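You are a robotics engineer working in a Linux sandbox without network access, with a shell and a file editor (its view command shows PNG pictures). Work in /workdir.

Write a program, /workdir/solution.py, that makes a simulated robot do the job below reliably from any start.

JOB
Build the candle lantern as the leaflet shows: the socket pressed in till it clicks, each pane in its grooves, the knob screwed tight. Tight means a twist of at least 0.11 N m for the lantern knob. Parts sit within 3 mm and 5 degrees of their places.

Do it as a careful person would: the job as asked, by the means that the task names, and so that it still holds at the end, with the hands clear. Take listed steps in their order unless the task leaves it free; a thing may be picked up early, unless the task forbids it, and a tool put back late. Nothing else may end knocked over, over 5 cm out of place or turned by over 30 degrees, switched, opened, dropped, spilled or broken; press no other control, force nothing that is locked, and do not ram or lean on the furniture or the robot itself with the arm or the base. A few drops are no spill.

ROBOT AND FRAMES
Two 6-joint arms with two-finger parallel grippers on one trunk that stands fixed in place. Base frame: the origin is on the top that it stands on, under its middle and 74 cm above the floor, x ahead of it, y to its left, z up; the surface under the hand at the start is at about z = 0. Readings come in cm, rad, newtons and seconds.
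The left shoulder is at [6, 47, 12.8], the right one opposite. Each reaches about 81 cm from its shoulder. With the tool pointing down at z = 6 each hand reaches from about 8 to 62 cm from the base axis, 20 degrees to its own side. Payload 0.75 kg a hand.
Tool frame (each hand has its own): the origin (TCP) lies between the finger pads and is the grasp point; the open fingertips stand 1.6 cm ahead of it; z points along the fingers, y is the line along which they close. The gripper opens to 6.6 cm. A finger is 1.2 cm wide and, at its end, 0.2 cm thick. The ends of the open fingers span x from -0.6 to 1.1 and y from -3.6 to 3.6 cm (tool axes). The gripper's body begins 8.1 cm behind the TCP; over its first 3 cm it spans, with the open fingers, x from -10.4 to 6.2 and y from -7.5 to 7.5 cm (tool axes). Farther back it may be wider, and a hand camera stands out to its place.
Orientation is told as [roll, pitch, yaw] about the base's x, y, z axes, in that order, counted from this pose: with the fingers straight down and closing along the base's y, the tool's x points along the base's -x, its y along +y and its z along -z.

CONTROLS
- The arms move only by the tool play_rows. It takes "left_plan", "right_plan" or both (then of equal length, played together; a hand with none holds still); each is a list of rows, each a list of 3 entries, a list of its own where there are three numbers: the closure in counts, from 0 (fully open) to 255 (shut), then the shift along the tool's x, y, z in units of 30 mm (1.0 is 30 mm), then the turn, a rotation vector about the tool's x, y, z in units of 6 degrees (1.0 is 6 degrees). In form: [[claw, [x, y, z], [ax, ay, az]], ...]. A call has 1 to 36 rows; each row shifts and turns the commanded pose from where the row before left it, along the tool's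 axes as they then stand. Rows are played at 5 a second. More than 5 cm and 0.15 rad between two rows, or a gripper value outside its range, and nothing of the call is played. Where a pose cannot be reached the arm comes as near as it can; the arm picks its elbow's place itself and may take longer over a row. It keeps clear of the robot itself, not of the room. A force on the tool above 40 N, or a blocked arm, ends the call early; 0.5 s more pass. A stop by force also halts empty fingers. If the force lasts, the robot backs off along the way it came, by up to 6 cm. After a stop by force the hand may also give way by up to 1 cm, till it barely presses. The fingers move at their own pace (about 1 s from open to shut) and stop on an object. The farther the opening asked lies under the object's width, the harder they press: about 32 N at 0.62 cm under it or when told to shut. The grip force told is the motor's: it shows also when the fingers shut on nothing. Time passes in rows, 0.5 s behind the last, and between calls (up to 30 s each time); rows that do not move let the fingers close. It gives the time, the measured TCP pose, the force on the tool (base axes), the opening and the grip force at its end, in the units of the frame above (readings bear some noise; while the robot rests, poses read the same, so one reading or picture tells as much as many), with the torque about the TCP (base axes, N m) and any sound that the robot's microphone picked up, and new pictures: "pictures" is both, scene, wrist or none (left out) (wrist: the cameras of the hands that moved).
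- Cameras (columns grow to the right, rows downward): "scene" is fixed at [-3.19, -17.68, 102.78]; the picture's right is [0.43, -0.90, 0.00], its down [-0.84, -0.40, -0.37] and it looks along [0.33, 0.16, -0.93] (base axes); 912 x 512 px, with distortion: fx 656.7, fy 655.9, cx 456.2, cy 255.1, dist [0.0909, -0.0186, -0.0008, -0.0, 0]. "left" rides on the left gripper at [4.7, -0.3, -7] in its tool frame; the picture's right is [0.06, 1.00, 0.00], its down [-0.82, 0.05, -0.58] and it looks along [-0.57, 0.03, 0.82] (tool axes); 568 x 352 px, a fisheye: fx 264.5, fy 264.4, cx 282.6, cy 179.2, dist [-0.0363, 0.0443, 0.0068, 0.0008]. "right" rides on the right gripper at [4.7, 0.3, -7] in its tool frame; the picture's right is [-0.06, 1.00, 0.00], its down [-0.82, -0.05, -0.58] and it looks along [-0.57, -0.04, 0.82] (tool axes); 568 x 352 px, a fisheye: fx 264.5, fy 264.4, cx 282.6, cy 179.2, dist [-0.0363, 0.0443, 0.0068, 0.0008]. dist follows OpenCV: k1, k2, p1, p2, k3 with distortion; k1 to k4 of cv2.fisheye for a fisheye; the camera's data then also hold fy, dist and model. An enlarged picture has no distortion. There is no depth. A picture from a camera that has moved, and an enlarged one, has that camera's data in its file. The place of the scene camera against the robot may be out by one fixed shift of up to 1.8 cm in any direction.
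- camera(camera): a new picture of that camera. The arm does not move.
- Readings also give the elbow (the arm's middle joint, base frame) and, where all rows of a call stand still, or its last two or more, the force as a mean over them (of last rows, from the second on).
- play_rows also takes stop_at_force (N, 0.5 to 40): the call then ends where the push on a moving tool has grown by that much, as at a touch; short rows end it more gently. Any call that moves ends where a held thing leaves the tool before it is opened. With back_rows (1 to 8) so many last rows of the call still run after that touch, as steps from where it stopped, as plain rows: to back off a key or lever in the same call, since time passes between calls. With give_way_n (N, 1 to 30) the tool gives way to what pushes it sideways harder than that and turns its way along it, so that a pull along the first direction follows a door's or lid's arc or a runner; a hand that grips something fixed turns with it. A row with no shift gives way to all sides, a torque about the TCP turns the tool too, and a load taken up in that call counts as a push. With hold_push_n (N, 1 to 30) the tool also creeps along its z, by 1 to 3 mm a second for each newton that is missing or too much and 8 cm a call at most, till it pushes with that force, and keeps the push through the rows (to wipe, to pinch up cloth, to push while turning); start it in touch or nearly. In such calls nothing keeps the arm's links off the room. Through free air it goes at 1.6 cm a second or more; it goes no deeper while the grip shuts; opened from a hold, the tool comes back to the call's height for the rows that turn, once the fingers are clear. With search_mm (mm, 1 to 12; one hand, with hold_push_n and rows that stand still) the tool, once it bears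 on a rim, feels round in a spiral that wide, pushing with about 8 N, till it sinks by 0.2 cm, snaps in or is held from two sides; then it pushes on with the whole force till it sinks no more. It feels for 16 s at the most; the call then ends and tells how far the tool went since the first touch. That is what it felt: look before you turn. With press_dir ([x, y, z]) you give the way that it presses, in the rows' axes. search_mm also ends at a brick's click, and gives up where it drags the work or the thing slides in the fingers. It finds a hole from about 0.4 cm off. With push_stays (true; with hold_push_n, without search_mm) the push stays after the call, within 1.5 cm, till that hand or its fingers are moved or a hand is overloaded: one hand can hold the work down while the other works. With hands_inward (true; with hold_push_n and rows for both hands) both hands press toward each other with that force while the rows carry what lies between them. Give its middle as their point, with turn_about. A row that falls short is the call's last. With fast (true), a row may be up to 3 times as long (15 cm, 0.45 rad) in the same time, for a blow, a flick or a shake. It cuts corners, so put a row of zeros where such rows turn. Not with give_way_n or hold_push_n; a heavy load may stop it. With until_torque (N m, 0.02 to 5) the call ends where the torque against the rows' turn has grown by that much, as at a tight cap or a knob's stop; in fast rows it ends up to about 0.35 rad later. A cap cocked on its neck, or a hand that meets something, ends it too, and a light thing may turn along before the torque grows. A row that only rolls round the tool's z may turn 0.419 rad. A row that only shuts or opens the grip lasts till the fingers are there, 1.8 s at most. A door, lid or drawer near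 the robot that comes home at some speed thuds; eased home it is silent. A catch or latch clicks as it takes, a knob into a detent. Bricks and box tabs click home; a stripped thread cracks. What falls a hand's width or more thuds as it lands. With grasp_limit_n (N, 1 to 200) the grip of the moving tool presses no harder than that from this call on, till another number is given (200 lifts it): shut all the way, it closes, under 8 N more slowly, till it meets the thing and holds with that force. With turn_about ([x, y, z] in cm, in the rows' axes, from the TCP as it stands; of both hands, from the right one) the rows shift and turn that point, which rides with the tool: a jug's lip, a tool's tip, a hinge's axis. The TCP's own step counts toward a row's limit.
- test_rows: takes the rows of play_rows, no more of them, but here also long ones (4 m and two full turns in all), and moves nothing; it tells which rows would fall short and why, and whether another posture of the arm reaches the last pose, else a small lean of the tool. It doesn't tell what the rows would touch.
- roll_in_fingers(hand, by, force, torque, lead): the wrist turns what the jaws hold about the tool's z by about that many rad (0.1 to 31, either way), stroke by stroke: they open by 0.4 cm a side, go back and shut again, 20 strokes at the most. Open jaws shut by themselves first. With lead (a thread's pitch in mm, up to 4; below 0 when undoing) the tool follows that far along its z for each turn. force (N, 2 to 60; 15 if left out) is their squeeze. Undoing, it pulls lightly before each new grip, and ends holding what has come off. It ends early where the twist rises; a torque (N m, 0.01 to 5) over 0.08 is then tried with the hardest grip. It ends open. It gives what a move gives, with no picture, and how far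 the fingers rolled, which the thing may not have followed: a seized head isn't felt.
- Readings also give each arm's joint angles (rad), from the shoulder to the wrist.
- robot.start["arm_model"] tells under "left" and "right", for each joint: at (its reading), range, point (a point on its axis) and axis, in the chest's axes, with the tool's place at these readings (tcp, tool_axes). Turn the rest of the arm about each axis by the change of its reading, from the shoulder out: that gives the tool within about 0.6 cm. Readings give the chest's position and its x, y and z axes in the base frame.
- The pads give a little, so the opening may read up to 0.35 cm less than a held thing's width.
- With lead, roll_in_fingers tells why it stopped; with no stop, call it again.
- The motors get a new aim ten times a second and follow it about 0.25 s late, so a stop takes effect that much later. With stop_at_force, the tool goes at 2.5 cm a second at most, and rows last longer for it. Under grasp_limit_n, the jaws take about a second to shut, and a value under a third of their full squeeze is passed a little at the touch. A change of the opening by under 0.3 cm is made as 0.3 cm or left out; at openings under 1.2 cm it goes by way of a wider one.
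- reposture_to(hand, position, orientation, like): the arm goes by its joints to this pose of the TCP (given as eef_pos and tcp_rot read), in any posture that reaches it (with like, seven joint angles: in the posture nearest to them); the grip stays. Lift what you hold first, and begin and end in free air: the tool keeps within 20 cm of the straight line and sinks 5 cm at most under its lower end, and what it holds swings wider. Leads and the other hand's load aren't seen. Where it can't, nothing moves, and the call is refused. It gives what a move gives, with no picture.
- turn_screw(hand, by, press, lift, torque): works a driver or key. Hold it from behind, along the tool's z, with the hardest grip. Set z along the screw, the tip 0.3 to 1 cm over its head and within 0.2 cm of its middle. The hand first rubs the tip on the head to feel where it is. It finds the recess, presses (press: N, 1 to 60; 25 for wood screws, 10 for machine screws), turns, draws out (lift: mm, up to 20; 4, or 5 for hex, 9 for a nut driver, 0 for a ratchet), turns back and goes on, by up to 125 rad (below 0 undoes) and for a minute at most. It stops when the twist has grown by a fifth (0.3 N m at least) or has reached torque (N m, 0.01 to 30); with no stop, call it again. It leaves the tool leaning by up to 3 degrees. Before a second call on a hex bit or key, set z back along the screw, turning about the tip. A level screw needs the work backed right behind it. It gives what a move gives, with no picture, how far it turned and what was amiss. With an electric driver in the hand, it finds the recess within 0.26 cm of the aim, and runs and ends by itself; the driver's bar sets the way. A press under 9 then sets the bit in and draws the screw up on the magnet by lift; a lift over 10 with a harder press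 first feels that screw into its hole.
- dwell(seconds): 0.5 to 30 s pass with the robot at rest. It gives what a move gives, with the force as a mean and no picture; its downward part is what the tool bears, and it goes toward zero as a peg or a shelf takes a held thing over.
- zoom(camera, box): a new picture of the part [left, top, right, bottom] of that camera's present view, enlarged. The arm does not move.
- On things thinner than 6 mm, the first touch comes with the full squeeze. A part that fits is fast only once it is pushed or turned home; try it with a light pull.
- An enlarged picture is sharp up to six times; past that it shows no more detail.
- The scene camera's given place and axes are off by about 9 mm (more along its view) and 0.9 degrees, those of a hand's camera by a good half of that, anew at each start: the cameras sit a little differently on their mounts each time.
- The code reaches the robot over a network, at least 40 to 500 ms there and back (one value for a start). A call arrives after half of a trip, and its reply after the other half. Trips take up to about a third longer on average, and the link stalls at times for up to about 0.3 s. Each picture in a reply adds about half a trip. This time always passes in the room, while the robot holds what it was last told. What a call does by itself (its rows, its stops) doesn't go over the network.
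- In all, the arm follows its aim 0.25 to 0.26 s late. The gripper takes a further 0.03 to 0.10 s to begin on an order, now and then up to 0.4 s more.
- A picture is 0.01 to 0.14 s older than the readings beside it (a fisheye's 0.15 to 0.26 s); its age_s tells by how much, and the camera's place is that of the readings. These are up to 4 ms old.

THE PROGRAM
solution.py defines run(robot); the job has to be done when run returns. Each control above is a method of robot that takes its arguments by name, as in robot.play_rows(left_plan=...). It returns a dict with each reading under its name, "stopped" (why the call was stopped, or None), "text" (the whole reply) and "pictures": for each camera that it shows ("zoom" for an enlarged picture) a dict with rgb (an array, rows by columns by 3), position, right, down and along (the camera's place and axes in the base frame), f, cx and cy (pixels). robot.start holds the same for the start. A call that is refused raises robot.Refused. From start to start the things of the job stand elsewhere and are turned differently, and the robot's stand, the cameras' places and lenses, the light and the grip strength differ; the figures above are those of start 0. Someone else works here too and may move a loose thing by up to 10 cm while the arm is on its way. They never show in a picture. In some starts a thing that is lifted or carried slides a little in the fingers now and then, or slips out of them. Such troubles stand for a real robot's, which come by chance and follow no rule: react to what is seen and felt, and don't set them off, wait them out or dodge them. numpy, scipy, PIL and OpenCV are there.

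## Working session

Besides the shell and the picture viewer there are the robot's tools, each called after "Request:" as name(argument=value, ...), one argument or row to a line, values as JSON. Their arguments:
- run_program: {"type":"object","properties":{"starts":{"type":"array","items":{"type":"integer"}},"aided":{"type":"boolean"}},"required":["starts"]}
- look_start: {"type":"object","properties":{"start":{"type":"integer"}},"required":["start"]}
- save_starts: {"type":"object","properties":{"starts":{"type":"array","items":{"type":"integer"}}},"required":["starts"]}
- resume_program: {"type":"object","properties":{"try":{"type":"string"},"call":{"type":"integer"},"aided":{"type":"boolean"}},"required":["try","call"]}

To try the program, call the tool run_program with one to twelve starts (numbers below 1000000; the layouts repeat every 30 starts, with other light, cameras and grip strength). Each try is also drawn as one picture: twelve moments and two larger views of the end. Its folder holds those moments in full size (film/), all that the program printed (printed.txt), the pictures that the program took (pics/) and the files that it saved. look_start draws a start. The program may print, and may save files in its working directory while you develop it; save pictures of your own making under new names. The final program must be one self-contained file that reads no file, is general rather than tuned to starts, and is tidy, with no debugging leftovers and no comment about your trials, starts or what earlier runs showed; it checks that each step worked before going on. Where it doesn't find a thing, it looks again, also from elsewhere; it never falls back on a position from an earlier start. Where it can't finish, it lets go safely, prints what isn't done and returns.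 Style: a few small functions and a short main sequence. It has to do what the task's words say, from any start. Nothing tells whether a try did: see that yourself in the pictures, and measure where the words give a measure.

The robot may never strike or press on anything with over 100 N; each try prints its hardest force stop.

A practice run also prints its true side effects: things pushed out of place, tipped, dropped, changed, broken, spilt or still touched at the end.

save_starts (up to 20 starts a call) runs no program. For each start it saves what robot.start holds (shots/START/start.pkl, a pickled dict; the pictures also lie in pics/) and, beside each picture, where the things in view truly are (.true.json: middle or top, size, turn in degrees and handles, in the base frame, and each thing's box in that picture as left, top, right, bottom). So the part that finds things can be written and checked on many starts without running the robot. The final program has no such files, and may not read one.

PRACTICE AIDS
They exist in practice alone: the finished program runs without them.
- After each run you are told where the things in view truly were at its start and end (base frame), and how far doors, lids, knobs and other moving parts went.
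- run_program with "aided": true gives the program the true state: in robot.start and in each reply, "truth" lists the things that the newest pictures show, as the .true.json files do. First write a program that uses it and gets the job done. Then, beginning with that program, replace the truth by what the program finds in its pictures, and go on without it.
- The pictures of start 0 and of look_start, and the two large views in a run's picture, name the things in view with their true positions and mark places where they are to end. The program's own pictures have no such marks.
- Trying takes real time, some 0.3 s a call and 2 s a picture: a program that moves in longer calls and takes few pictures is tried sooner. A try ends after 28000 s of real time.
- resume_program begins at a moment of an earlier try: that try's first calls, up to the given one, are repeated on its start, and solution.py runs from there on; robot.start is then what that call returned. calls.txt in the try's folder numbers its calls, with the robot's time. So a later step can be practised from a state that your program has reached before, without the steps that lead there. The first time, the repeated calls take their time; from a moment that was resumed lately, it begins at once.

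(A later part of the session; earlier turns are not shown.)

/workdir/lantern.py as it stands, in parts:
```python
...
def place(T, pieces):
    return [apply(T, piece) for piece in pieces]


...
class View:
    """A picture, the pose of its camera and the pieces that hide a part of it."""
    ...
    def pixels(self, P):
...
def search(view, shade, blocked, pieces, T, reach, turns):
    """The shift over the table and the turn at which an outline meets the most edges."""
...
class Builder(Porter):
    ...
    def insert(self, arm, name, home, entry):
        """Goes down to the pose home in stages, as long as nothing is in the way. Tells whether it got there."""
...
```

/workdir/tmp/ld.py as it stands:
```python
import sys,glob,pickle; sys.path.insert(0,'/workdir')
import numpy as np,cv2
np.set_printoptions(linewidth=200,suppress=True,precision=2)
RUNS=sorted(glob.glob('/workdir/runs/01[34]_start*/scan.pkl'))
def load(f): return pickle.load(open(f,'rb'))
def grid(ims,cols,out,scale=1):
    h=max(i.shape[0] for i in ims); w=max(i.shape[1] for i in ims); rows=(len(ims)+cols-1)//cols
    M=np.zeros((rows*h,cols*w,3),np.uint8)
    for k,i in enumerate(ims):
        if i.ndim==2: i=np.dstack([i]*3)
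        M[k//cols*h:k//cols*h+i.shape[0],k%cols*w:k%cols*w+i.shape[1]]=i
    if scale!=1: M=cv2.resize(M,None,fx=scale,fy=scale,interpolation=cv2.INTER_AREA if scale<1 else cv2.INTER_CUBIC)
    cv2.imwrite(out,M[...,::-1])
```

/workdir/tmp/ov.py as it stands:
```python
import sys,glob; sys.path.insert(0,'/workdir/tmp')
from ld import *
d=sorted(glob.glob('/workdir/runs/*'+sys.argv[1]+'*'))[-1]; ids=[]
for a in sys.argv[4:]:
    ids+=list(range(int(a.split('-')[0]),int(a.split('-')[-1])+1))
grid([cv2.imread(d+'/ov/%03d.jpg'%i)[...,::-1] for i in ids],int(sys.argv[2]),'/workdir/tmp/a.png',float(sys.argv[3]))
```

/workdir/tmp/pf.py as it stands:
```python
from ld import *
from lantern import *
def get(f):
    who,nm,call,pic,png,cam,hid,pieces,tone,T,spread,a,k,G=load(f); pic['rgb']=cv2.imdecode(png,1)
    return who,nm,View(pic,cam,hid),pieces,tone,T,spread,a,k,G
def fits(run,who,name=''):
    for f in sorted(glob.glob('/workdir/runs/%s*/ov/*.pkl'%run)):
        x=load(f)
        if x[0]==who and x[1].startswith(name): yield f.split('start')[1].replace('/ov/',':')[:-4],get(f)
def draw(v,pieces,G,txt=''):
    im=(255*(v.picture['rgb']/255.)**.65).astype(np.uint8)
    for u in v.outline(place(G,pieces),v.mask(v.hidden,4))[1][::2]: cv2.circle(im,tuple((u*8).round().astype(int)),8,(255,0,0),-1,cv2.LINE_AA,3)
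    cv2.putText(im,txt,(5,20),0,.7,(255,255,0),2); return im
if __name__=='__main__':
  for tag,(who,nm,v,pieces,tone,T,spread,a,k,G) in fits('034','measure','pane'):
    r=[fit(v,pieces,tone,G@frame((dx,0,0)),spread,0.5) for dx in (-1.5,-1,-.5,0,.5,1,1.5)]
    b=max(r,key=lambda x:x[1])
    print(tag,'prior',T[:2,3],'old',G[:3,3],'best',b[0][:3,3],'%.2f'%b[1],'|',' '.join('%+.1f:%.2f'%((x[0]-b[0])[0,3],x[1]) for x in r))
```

View /workdir/tmp/a.png

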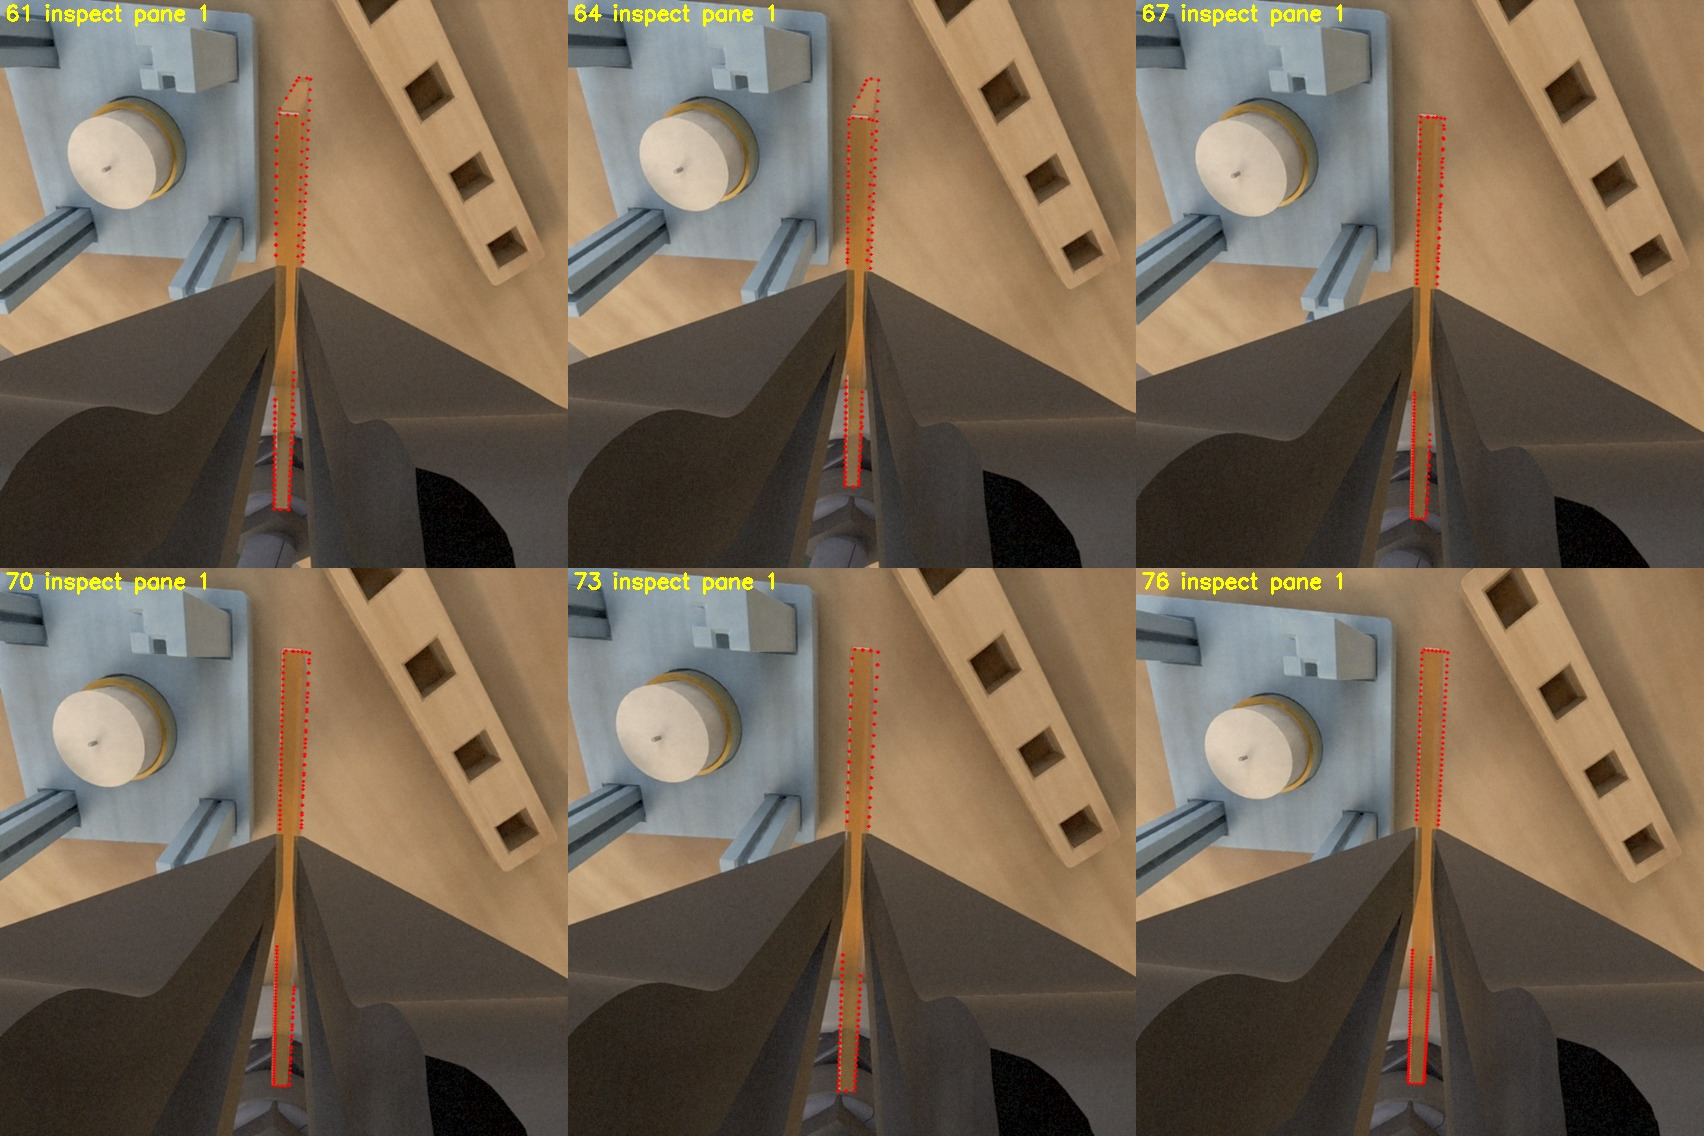

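```bash
cd /workdir && python - <<'E'
import glob,re
n=0;first=0;seqs=[]
for d in sorted(glob.glob('runs/049*')+glob.glob('runs/052*')+glob.glob('runs/057*')+glob.glob('runs/058*')):
    cur=None;s=[]
    for l in open(d+'/log.txt'):
        w=l.split()
        if len(w)<3: continue
        if w[2]=='PICK':
            if cur and cur.startswith('pane'):
                n+=1
                if any('MISS' in x for x in s): print(d[5:],cur,' '.join(s))
            cur=w[3]+w[4]; s=[]
        elif 'inspect pane' in l:
            m=re.search(r'd \[([^\]]*)\] \[([^\]]*)\]',l); a=[float(x) for x in m[1].split()]; b=[float(x) for x in m[2].split()]
            s.append('%s(x%.2f z%.2f a%.1f)'%(w[2][3:],a[0],a[2],b[1]))
        elif ' sink dz' in l: s.append('tq%s'%re.search(r'tq \[([^\]]*)\]',l)[1].split()[1])
        elif w[2]=='MISSED': s.append('MISS%s;'%w[3])
        elif w[2]=='DEPTH': s.append('OK')
print(n)
E
```

```text
058_start128 pane3 #79(x-0.17 z-0.07 a0.6) tq-0.05 MISS0.34; #82(x-0.04 z0.36 a1.4) tq0.06 OK
058_start131 pane3 #75(x0.01 z-0.14 a-0.2) tq0.28 MISS8.74; #78(x-0.02 z0.00 a0.9) tq0.02 OK
058_start131 pane4 #88(x0.19 z0.30 a1.0) tq0.01 MISS0.38; #91(x-0.02 z0.47 a0.9) tq0.02 OK
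058_start132 pane1 #57(x0.20 z0.42 a1.9) tq0.04 MISS0.35; #60(x0.01 z0.44 a0.4) tq-0. OK
058_start134 pane1 #57(x0.11 z-0.05 a-0.2) tq0.37 MISS8.77; #60(x-0.01 z-0.01 a0.4) tq0.34 MISS8.74; #63(x-0.01 z-0.01 a0.6) tq0.37 MISS8.75; #66(x-0.02 z0.01 a0.5) tq0.3 MISS8.71; #69(x-0.01 z-0.00 a0.6) tq0.05 OK
058_start134 pane2 #79(x-0.04 z0.56 a0.2) tq0.31 MISS8.52; #82(x-0.17 z0.35 a9.2) MISS9.31; #85(x0.06 z0.35 a0.7) tq0.01 OK
148
```

```bash
cd /workdir && diff tmp/lantern_v9.py lantern.py | grep '^[<>]' | head -80; python - <<'E'
import glob,re
for d in sorted(glob.glob('runs/049*')+glob.glob('runs/052*')+glob.glob('runs/057*')+glob.glob('runs/058*')):
    s=[]
    for l in open(d+'/log.txt'):
        w=l.split()
        if 'inspect pane' in l:
            m=re.search(r'd \[([^\]]*)\] \[([^\]]*)\]',l); a=[float(x) for x in m[1].split()]; b=[float(x) for x in m[2].split()]
            s.append('%+.2f,%+.2f,%+.0f'%(a[0],a[2],b[1]))
    print(d[5:],' '.join(s[:6]))
E
```

```text
> # The twist in N m to which the knob is turned: the 0.11 that are asked for, and a margin for the readings.
> TIGHT = 0.15
>     def twist(self, angle):
>         """Rolls the hand clockwise by its last joint alone. Gives the torque against that."""
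>         self.play([self.aim - np.eye(6)[5] * angle])
>         return self.reply[self.name + "_torque"][2]
> 
>     def stroke(self, arm, twists):
>         """Turns the gripped knob on and notes each twist. Tells whether that has risen well past tight.
>         Fingers that slip round the knob shove the lantern, so only a few small steps are made against a twist."""
>         hard = 0
>         for _ in range(40):
>             if arm.q[5] < -2 or hard >= 12:
>                 break
>             rising = len(twists) > 8 and max(twists[-3:]) > np.median(twists) + 0.055
>             twists.append(arm.twist(0.05 if rising else 0.22))
>             hard = hard + 1 if rising else 0
>             if np.mean(twists[-2:]) > np.median(twists) + TIGHT:
>                 return True
>         return False
> 
<         """Runs the knob down its stud till the twist is met twice over. The hand drifts, so it is centred every few strokes."""
<         centred = tool(seat[:3, 3] + PARTS["knob"].grasp, heading(arm.T))
<         above, rolled, tight = arm.joints([raised(centred, 1.2)]), 0, 0
<         for _ in range(16):
<             arm.read(arm.robot.roll_in_fingers(hand=arm.name, by=7.5, force=15, torque=0.16, lead=1))
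<             arm.aim, rolled, stopped = arm.q, rolled + arm.reply["fingers rolled"], str(arm.reply["stopped"])
<             tight = tight + 1 if "torque asked for" in stopped else 0
>         """Runs the knob down its stud stroke by stroke, bearing on the roof so that the lantern stays put."""
>         twists, rolled = [], 0
>         for _ in range(18):
>             start = arm.q[5]
>             tight = self.stroke(arm, twists)
>             rolled += start - arm.q[5]
>             if tight and rolled > 25:
>                 return arm.twist(-0.05)
<             arm.follow(above)
<             if tight >= 2 and rolled > 25 and (tight == 4 or self.roof_sits()):
<                 return
<             if tight == 4 or "nothing" in stopped:
>             arm.twist(arm.q[5] - 2)
>             arm.land(tool(seat[:3, 3] + (0, 0, 1.7 - min(rolled / 63, 0.6)), heading(arm.T)), 0.07)
>             arm.grip(0)
>             if not holds(arm, "knob"):
<             arm.land(raised(centred, -min(rolled / 63, 0.6)), 0.07)
>             arm.move(raised(arm.T, -0.3), trust=0)
>         let_go(arm, "knob")
049_start100 +0.12,-0.16,+0 -0.06,-0.10,+0 -0.06,-0.09,+0 +0.01,+0.30,+2
049_start101 +0.17,-0.27,-0 -0.12,-0.10,+1 +0.07,-0.15,-0 +0.11,-0.19,+0
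049_start102 +0.04,-0.26,+0 -0.28,-0.13,+1 -0.28,-0.10,+1 -0.13,-0.16,+1
049_start103 +0.10,-0.19,+0 -0.00,-0.03,+0 -0.15,-0.08,+0 -0.13,-0.12,+1
049_start104 +0.17,-0.06,-0 -0.02,+0.62,+3 +0.00,-0.09,+0 +0.11,-0.08,-0
049_start105 +0.05,-0.28,+1 +0.02,-0.15,+0 -0.02,-0.10,+0 +0.34,-0.35,-0
049_start106 +0.01,-0.21,+1 -0.06,-0.27,+1 -0.03,-0.05,+1 +0.05,-0.29,+0
049_start127 +0.04,-0.24,+1 -0.14,-0.05,+1 +0.04,+0.41,+1 -0.06,-0.15,+1
049_start157 +0.28,-0.18,+0 +0.14,+0.00,-0 -0.02,+0.11,+0 -0.23,-0.32,+4
049_start99 +0.07,-0.01,-0 -0.02,-0.02,-0 -0.10,+0.02,+0 +0.13,+0.00,-1
052_start107 +0.07,-0.13,+0 +0.02,+0.65,+0 +0.07,-0.10,+0 -0.10,-0.12,+1
052_start108 +0.12,-0.19,+0 -0.03,-0.01,+0 -0.05,-0.07,-0 +0.04,+0.05,+0
052_start109 +0.09,-0.14,-0 +0.03,-0.07,+0 +0.05,-0.03,-0 +0.09,-0.08,-0
052_start110 +0.24,-0.14,-0 -0.05,-0.05,+0 +0.04,-0.08,-0 +0.09,-0.15,+0
052_start111 +0.25,+0.34,+1 +0.07,+0.42,+2 +0.06,+0.93,+2 +0.19,-0.27,-0
052_start112 -0.02,-0.13,+0 -0.23,-0.09,+0 -0.14,-0.03,+0 -0.08,-0.16,+0
052_start113 +0.21,-0.19,-1 -0.05,-0.01,+0 -0.00,-0.05,+0 +0.00,-0.10,+0
052_start114 +0.06,-0.23,+0 -0.12,-0.04,+1 -0.07,-0.09,+0 +0.03,-0.16,+1
052_start115 +0.03,-0.11,+1 -0.04,-0.10,+0 -0.13,-0.03,+1 +0.22,-0.28,-0
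052_start116 -0.06,-0.17,+1 -0.12,-0.05,+0 -0.18,+0.01,+0 -0.01,-0.09,+1
052_start117 +0.09,-0.07,-0 +0.41,-0.30,-1 +0.11,+0.02,+0 +0.22,-0.11,-0
052_start118 +0.17,-0.16,+0 -0.15,-0.06,+1 +0.03,-0.03,+0 +0.09,+0.21,+1
057_start119 -0.08,-0.18,+1 -0.34,+0.62,+4 -0.08,-0.17,+1 +0.01,-0.20,+1
057_start120 +0.06,-0.22,+0 +0.08,-0.29,-0 -0.06,-0.06,+0 -0.06,-0.06,+0
057_start121 +0.01,-0.05,+0 -0.11,-0.01,+0 -0.22,-0.04,+0 -0.07,-0.04,+0
057_start122 +0.13,-0.16,-0 -0.04,-0.08,+1 -0.07,-0.06,+0 +0.01,-0.12,+1
058_start123 +0.18,-0.39,+0 +0.04,-0.10,-0 -0.10,-0.05,+0 +0.14,-0.18,+0
058_start124 +0.13,-0.05,+0 -0.04,+0.66,+1 +0.12,+0.14,-6 +0.05,-0.22,+0 +0.05,-0.24,-2 +0.01,-0.16,+1
058_start125 +0.12,-0.11,+0 -0.07,+0.01,+0 -0.11,+0.01,+0 +0.26,-0.13,+0
058_start126 -0.05,-0.15,+0 -0.16,-0.09,+0 -0.12,-0.00,+0 -0.11,-0.13,+1
058_start128 +0.14,-0.16,+0 -0.07,-0.09,+0 -0.17,-0.07,+1 -0.04,+0.36,+1 +0.09,-0.16,+0
058_start129 +0.24,-0.22,-1 +0.03,-0.24,+0 -0.06,-0.04,-0 -0.09,-0.02,+0
058_start130 +0.20,-0.13,-0 -0.09,-0.06,+1 +0.03,+0.25,+1 +0.01,-0.08,+0
058_start131 +0.11,-0.30,-0 -0.10,+0.65,+0 +0.01,-0.14,-0 -0.02,+0.00,+1 +0.19,+0.30,+1 -0.02,+0.47,+1
058_start132 +0.20,+0.42,+2 +0.01,+0.44,+0 -0.16,+0.58,+3 -0.06,-0.33,+0 -0.22,-0.19,+1
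058_start133 +0.02,-0.19,+1 -0.19,-0.12,+0 -0.28,-0.17,+1 -0.11,-0.15,+1
058_start134 +0.11,-0.05,-0 -0.01,-0.01,+0 -0.01,-0.01,+1 -0.02,+0.01,+0 -0.01,-0.00,+1 -0.04,+0.56,+0
058_start135 +0.04,-0.15,+0 +0.07,-0.15,+0 -0.13,-0.15,+1 +0.24,-0.26,+1
```

```bash
cd /workdir && python tmp/ov.py 058_start134 3 0.8 57 58 59 79 82 85
```

```text
(no output)
```

View /workdir/tmp/a.png

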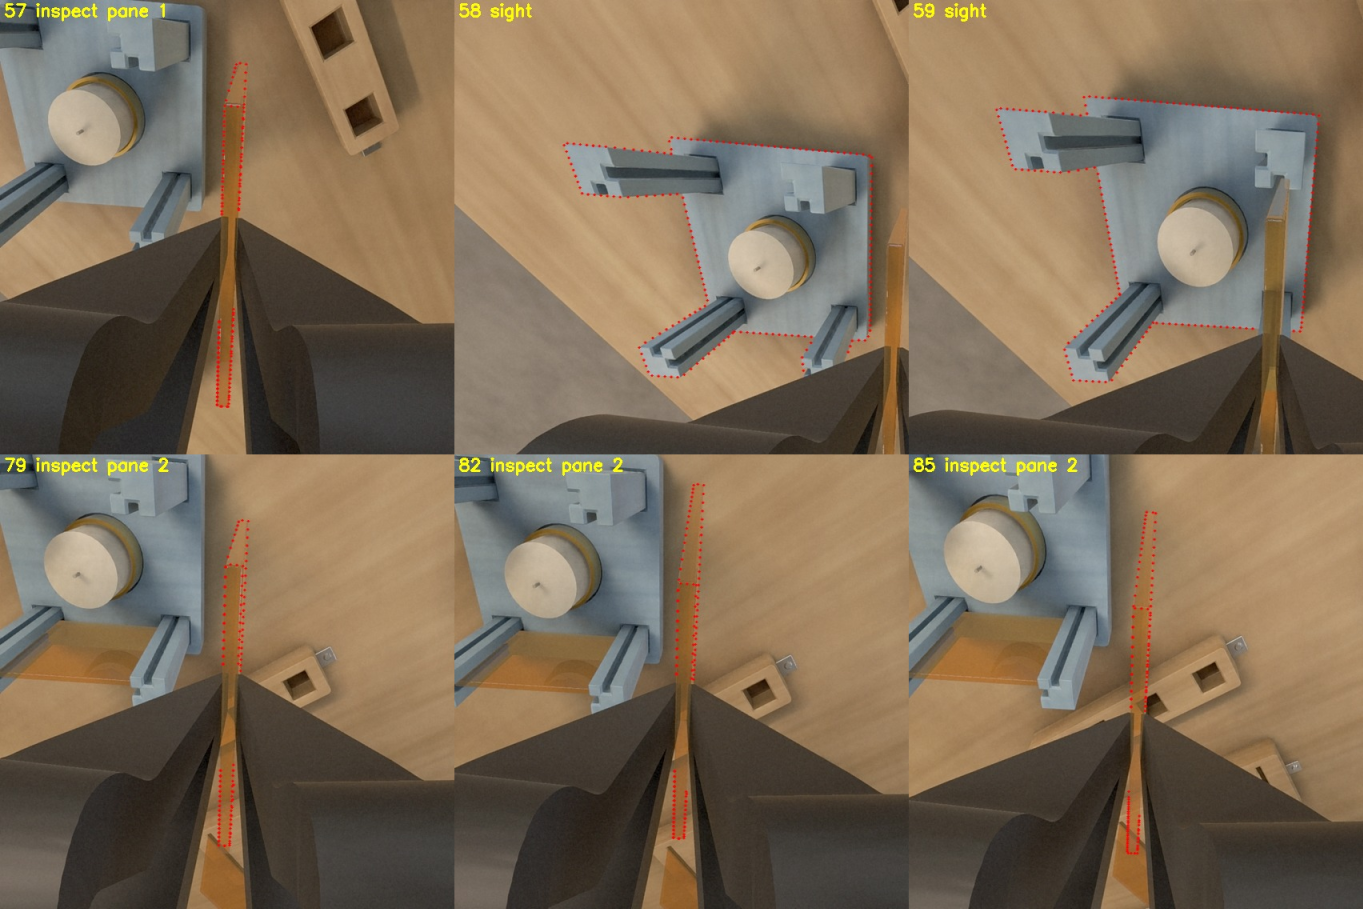

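```bash
cd /workdir && grep -h "TROUBLE.*slipped" runs/0{28,29,3,4,5}*/log.txt | awk '{print $4}' | sort | uniq -c; for d in runs/0{34,38,40,45,48,49,52,57,58}*; do grep -h "TROUBLE.*slipped" $d/log.txt | sed "s|^|${d:5} |" | sed -e "s/TROUBLE//" -e "s/Trouble('a part slipped from the fingers')//" ; done | cut -c1-90; awk '/PICK knob/{f=1} f' runs/058_start134/log.txt | head -22 | cut -c1-160
```

```text
      5 base
      9 cowl
      5 crown
      2 knob
      9 roof
      6 socket
034_start62  78  160  socket  right [21.39  9.71  5.  ] 0.0
034_start62 415  780  roof  right [ 22.22 -37.25  18.25] 0.0
038_start70  74  171  base  left [ 4.61 22.42 12.22] 0.0
038_start70 391  812  roof  right [21.36 -4.73 12.77] 0.0
040_start72 428  810  roof  left [21.21 -0.35  6.8 ] 0.5
040_start74 342  649  crown  right [ 19.28 -24.83  11.34] 0.0
045_start78 470  912  cowl  left [ 9.57 16.47 22.28] 0.0
045_start80 498  979  roof  right [ 27.12 -34.57  13.  ] 0.0
045_start87 432  826  cowl  left [10.61 14.6  20.48] 0.0
045_start88  75  165  base  left [17.42  1.15 14.04] 0.0
045_start88 474  911  cowl  left [14.9  -1.18 14.83] 0.0
048_start92  75  183  socket  right [21.19  9.44  4.94] 0.0
049_start102 453  858  cowl  left [17.31  3.91 14.08] 0.0
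049_start104 389  870  roof  right [ 35.33 -54.03  13.5 ] 0.0
049_start104 459 1022  cowl  left [15.38 -0.82 12.19] 0.0
052_start111 416  824  roof  right [ 37.89 -39.44  13.6 ] 0.0
052_start113 386  866  crown  left [17.33 -0.71 11.37] 0.0
052_start113 428  951  roof  right [ 22.87 -20.98  13.08] 0.0
052_start113 462 1023  roof  left [20.89 -0.97 17.22] 0.0
052_start115  59  135  socket  left [29.3  28.3  12.14] 0.0
052_start115 115  233  base  right [ 31.  -12.7   4.8] 0.05
052_start115 146  293  base  left [10.5  -4.27  4.96] 0.6
052_start115 580 1139  knob  left [13.93  0.51 14.24] 0.0
052_start117 324  621  crown  right [ 18.88 -18.52  11.2 ] 0.0
052_start117 415  795  cowl  right [29.51 -8.94  4.79] 0.0
052_start118 352  803  crown  right [ 22.84 -17.73  11.35] 0.0
057_start121 119  290  socket  left [15.33 -0.72 11.  ] 0.0
058_start124  91  203  base  left [11.31 14.07 17.55] 0.0
058_start128 505  962  cowl  right [ 35.36 -44.65  11.91] 0.0
058_start130  60  132  socket  left [ 4.27 20.97 14.73] 0.0
058_start134 556  987  knob  right [ 40.21 -14.46  11.89] 0.0
545  965 PICK knob right [ 43.52 -16.81   0.  ]
549  976 fit#150 measure knob p [ 43.95 -16.52   0.11] d [0.43 0.29 0.11] [-0.02 -0.03  0.  ] match 0.75 seen 1.00 f 920
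551  980  land right n 1 miss 0.065 dz -0.00
552  980 fit#151 measure knob p [ 43.93 -16.54   0.02] d [-0.02 -0.02 -0.1 ] [ 0.01 -0.04 -0.01] match 0.67 seen 1.00 f 973
553  982  push right miss [ 0.05 -0.02  0.01] F [0.9, 0.6, 2.9]
554  983  grip right 2.5 33.0 [ 43.92 -16.51   2.24]
556  987 STOPPED play_rows stopped in row 8 (right hand): the held thing left the tool; the commanded pose is now the measured one
556  987 TROUBLE knob Trouble('a part slipped from the fingers') right [ 40.21 -14.46  11.89] 0.0
556  987 SAVED trouble556 call 556
558  990  push right miss [ 0.05  0.04 -0.29] F [0.5, 0.3, -3.0]
563  997 PICK knob right [37.41  4.64 -0.  ]
566 1002 fit#152 measure knob p [36.98  4.81 -0.59] d [-0.43  0.17 -0.59] [-0.02  0.    0.  ] match 0.34 seen 1.00 f 839
566 1002 TROUBLE knob Trouble('the knob is not where it was') right [37.47  4.3   7.95] 6.55
566 1002 SAVED trouble566 call 566
568 1005  push right miss [ 0.03 -0.01 -0.31] F [1.1, 1.5, -2.8]
571 1008 PICK knob right [37.46  4.15 -0.  ]
574 1012 fit#153 measure knob p [36.95  4.82 -0.6 ] d [-0.52  0.67 -0.6 ] [-0.02 -0.01 -0.  ] match 0.38 seen 1.00 f 826
574 1012 TROUBLE knob Trouble('the knob is not where it was') right [37.54  4.23  8.91] 6.55
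574 1012 SAVED trouble574 call 574
576 1015  push right miss [-0.09 -0.13 -0.48] F [0.0, 0.5, -2.9]
579 1019 PICK knob right [37.4   4.09 -0.  ]
582 1024 fit#154 measure knob p [36.7  4.6 -0.3] d [-0.7   0.51 -0.3 ] [0.01 0.   0.  ] match 0.36 seen 1.00 f 823
```

```bash
cd /workdir && python tmp/ov.py 058_start134 3 0.8 150 152 153; cat tmp/ld.py; ls runs/058_start134/pics | tail -30 | tr '\n' ' '
```

```text
import sys,glob,pickle; sys.path.insert(0,'/workdir')
import numpy as np,cv2
np.set_printoptions(linewidth=200,suppress=True,precision=2)
RUNS=sorted(glob.glob('/workdir/runs/01[34]_start*/scan.pkl'))
def load(f): return pickle.load(open(f,'rb'))
def grid(ims,cols,out,scale=1):
    h=max(i.shape[0] for i in ims); w=max(i.shape[1] for i in ims); rows=(len(ims)+cols-1)//cols
    M=np.zeros((rows*h,cols*w,3),np.uint8)
    for k,i in enumerate(ims):
        if i.ndim==2: i=np.dstack([i]*3)
        M[k//cols*h:k//cols*h+i.shape[0],k%cols*w:k%cols*w+i.shape[1]]=i
    if scale!=1: M=cv2.resize(M,None,fx=scale,fy=scale,interpolation=cv2.INTER_AREA if scale<1 else cv2.INTER_CUBIC)
    cv2.imwrite(out,M[...,::-1])
630_right.json 630_right.png 633_zoom.json 633_zoom.png 638_right.json 638_right.png 642_zoom.json 642_zoom.png 647_right.json 647_right.png 651_zoom.json 651_zoom.png 657_right.json 657_right.png 660_zoom.json 660_zoom.png 665_right.json 665_right.png 668_zoom.json 668_zoom.png 674_right.json 674_right.png 678_zoom.json 678_zoom.png 681_zoom.json 681_zoom.png 687_right.json 687_right.png 690_zoom.json 690_zoom.png 
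```

View /workdir/tmp/a.png

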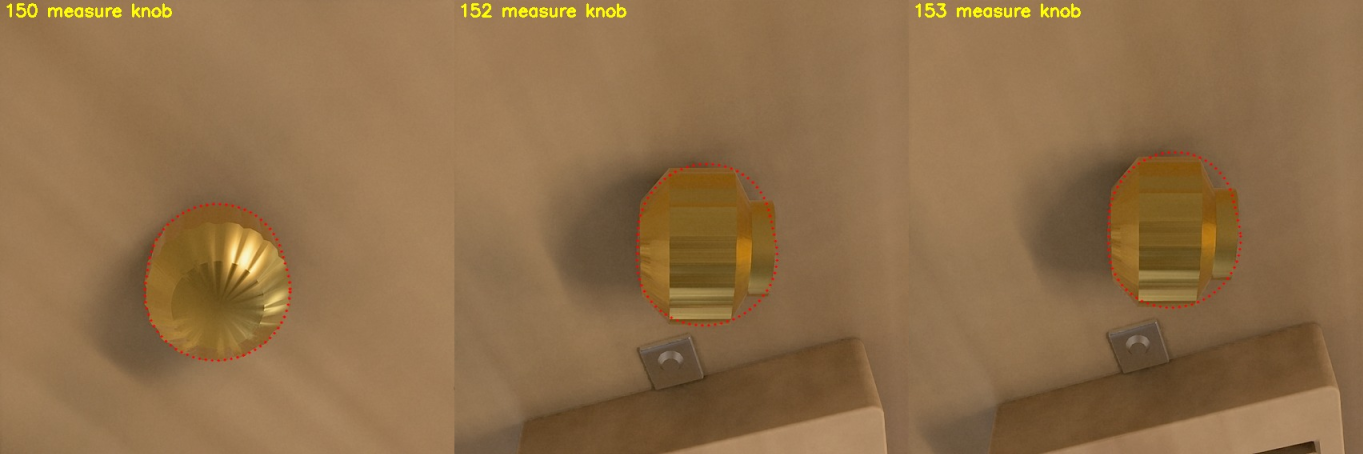

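```bash
cd /workdir && cat tmp/crop.py; awk '/PICK pane 1/{f=1} f' runs/058_start134/log.txt | grep -v "push left\|lean\|SAVED\|TROUBLE" | head -48 | cut -c1-150
```

```text
import sys; sys.path.insert(0,'/workdir/tmp'); sys.path.insert(0,'/workdir')
from pf import *
# usage: crop.py run id:x,y,half ...
run=sys.argv[1]; ims=[]
for a in sys.argv[2:]:
    i,b=a.split(':'); x,y,h=map(int,b.split(','))
    who,nm,v,pieces,tone,T,spread,aa,k,G=get('/workdir/runs/%s/ov/%03d.pkl'%(run,int(i)))
    im=(255*(v.picture['rgb']/255.)**.8).astype(np.uint8)
    s=460/(2*h); M=np.float32([[s,0,-s*(x-h)],[0,s,-s*(y-h)]])
    c=cv2.warpAffine(im,M,(460,460),flags=cv2.INTER_CUBIC)
    for u in v.outline(place(G,pieces),v.mask(v.hidden,4))[1][::2]: cv2.circle(c,tuple(((M@np.r_[u,1])*8).round().astype(int)),8,(255,0,0),-1,cv2.LINE_AA,3)
    cv2.putText(c,i,(5,20),0,.7,(255,255,0),2); ims.append(c)
while len(ims)%3: ims.append(ims[0]*0)
cv2.imwrite('/workdir/tmp/a.png',np.vstack([np.hstack(ims[i:i+3]) for i in range(0,len(ims),3)])[...,::-1])
234  456 PICK pane 1 left [38.61 24.    0.5 ]
237  460 fit#55 measure pane 1 p [38.68 23.21  0.29] d [ 0.07 -0.78 -0.21] [-2.2  -0.66  0.12] match 0.59 seen 1.00 f 723
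237  460 fit#56 measure pane 1 p [38.68 23.22  0.29] d [ 0.    0.   -0.21] [-2.18 -0.71  0.13] match 0.58 seen 1.00 f 723
240  466  land left n 2 miss 0.038 dz -0.01
242  469  grip left 0.2 32.8 [38.55 23.6   7.76]
245  477 fit#57 inspect pane 1 p [ 0.11 -0.   -0.05] d [ 0.11 -0.   -0.05] [ 0.14 -0.16 -0.31] match 0.84 seen 0.69 f 496
246  477 fit#58 sight  p [12.17 17.46 -0.27] d [-0.05 -0.19 -0.1 ] [-0.42  0.15 -0.05] match 0.85 seen 0.94 f 447
247  482  land left n 1 miss 0.090 dz -0.07
248  482 fit#59 sight  p [12.24 17.61 -0.23] d [ 0.01 -0.    0.03] [-0.07 -0.02 -0.02] match 0.86 seen 0.89 f 501
249  484  land left n 1 miss 0.038 dz 0.06
249  484  free 2.5
250  485  sink dz 0.67 F [0.4, -2.9, 16.4] turn [-18.58 -11.02   1.18] tq [0.03 0.37 0.03]
250  485 MISSED 8.77 off 0.50
254  490 fit#60 inspect pane 1 p [-0.01 -0.   -0.01] d [-0.01 -0.   -0.01] [ 0.01  0.41 -0.01] match 0.84 seen 0.69 f 492
255  490 fit#61 sight  p [12.18 17.66 -0.25] d [-0.07  0.03 -0.02] [-0.06  0.01  0.07] match 0.86 seen 0.95 f 448
256  494  land left n 1 miss 0.175 dz -0.09
257  494 fit#62 sight  p [12.24 17.62 -0.2 ] d [ 0.06 -0.06  0.05] [ 0.01 -0.03 -0.  ] match 0.86 seen 0.89 f 498
261  502  land left n 4 miss 0.053 dz 0.04
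261  502  free 1.9
262  504  sink dz 0.64 F [0.1, -2.8, 14.3] turn [-17.5  -10.1    1.17] tq [-0.03  0.34 -0.02]
262  504 MISSED 8.74 off 0.52
266  508 fit#63 inspect pane 1 p [-0.01 -0.   -0.01] d [-0.01 -0.   -0.01] [-0.01  0.59  0.01] match 0.84 seen 0.69 f 490
267  508 fit#64 sight  p [12.2  17.65 -0.28] d [-0.03  0.04 -0.08] [-0.07 -0.03 -0.02] match 0.83 seen 0.95 f 447
268  512  land left n 1 miss 0.073 dz 0.00
269  512 fit#65 sight  p [12.24 17.6  -0.21] d [ 0.06 -0.08  0.06] [-0.01 -0.01  0.01] match 0.92 seen 0.89 f 499
271  516  land left n 2 miss 0.055 dz 0.02
271  516  free 1.0
272  518  sink dz 0.65 F [0.4, -3.0, 15.9] turn [-20.3   -5.96   0.13] tq [-0.03  0.37  0.07]
272  518 MISSED 8.75 off 0.54
276  522 fit#66 inspect pane 1 p [-0.02  0.    0.01] d [-0.02  0.    0.01] [ 0.    0.46 -0.01] match 0.85 seen 0.68 f 487
277  522 fit#67 sight  p [12.19 17.69 -0.24] d [-0.04  0.09 -0.04] [ 0.11  0.05 -0.07] match 0.85 seen 0.96 f 440
278  526  land left n 1 miss 0.177 dz 0.14
279  526 fit#68 sight  p [12.27 17.57 -0.2 ] d [ 0.05 -0.08  0.06] [-0.07 -0.04  0.05] match 0.86 seen 0.90 f 501
281  530  land left n 2 miss 0.028 dz -0.07
281  530  free 1.6
282  532  sink dz 0.61 F [0.6, -1.9, 14.3] turn [-14.31  -6.29   0.16] tq [-0.08  0.3   0.  ]
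282  532 MISSED 8.71 off 0.42
286  536 fit#69 inspect pane 1 p [-0.01  0.   -0.  ] d [-0.01  0.   -0.  ] [-0.04  0.58  0.03] match 0.83 seen 0.68 f 489
287  536 fit#70 sight  p [12.19 17.63 -0.25] d [-0.06  0.03 -0.06] [ 0.01 -0.    0.02] match 0.84 seen 0.97 f 440
288  540  land left n 1 miss 0.215 dz 0.03
289  540 fit#71 sight  p [12.21 17.56 -0.21] d [ 0.02 -0.06  0.04] [-0.09 -0.   -0.  ] match 0.83 seen 0.89 f 504
293  548  land left n 4 miss 0.040 dz 0.05
293  548  free 2.2
294  550  sink dz 0.01 F [-0.2, -0.4, 1.9] turn [ 0.09  1.9  -1.45] tq [-0.    0.05 -0.08]
300  559 DEPTH -0.00 off 0.03
305  565 fit#72 sight  p [12.16 17.66 -0.18] d [-0.05  0.07  0.03] [ 0.13 -0.07 -0.05] match 0.83 seen 1.00 f 610
305  565 LEANS +0.01,+0.00 -0.01,+0.00 +0.01,+0.00 -0.00,-0.04
305  565 PICK pane 2 left [38.65 19.4   0.5 ]
```

```bash
cd /workdir && cat > tmp/hover.py <<'E'
import sys,glob,pickle; sys.path.insert(0,'/workdir'); sys.path.insert(0,'/workdir/tmp')
from ld import *
import lantern as m
d=glob.glob('/workdir/runs/'+sys.argv[1])[0]; ims=[]
for i in map(int,sys.argv[2:]):
    who,nm,call,pic,png,cam,hid,pieces,tone,T,spread,a,k,G=pickle.load(open(d+'/ov/%03d.pkl'%i,'rb'))
    pic['rgb']=cv2.imdecode(png,1); v=m.View(pic,cam)
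    pane=k['hidden'][0]; low=pane[pane[:,2]<pane[:,2].min()+1]; u=v.pixels(low); fb=low[u[:,1]<u[:,1].min()+10]; c=v.pixels(fb).mean(0)
    S=8; x0,y0=int(c[0])-30,int(c[1])-30
    im=cv2.resize((255*(pic['rgb'][y0:y0+60,x0:x0+60]/255.)**.65).astype(np.uint8),None,fx=S,fy=S,interpolation=cv2.INTER_CUBIC)
    def dot(P,col):
        for q in v.pixels(P): cv2.circle(im,tuple(np.int32((q-[x0,y0]+.5)*S)),3,col,-1)
    dot(fb,(255,0,0)); top=fb.copy(); top[:,2]=G[2,3]+11; dot(top,(255,255,0))
    for p in m.place(G,pieces[1:]): dot(p[p[:,2]>p[:,2].max()-1],(0,255,0))
    ims.append(im)
grid(ims,3,'/workdir/tmp/a.png')
E
python tmp/hover.py 058_start134 59 62 65 68 71 81
```

```text
(no output)
```

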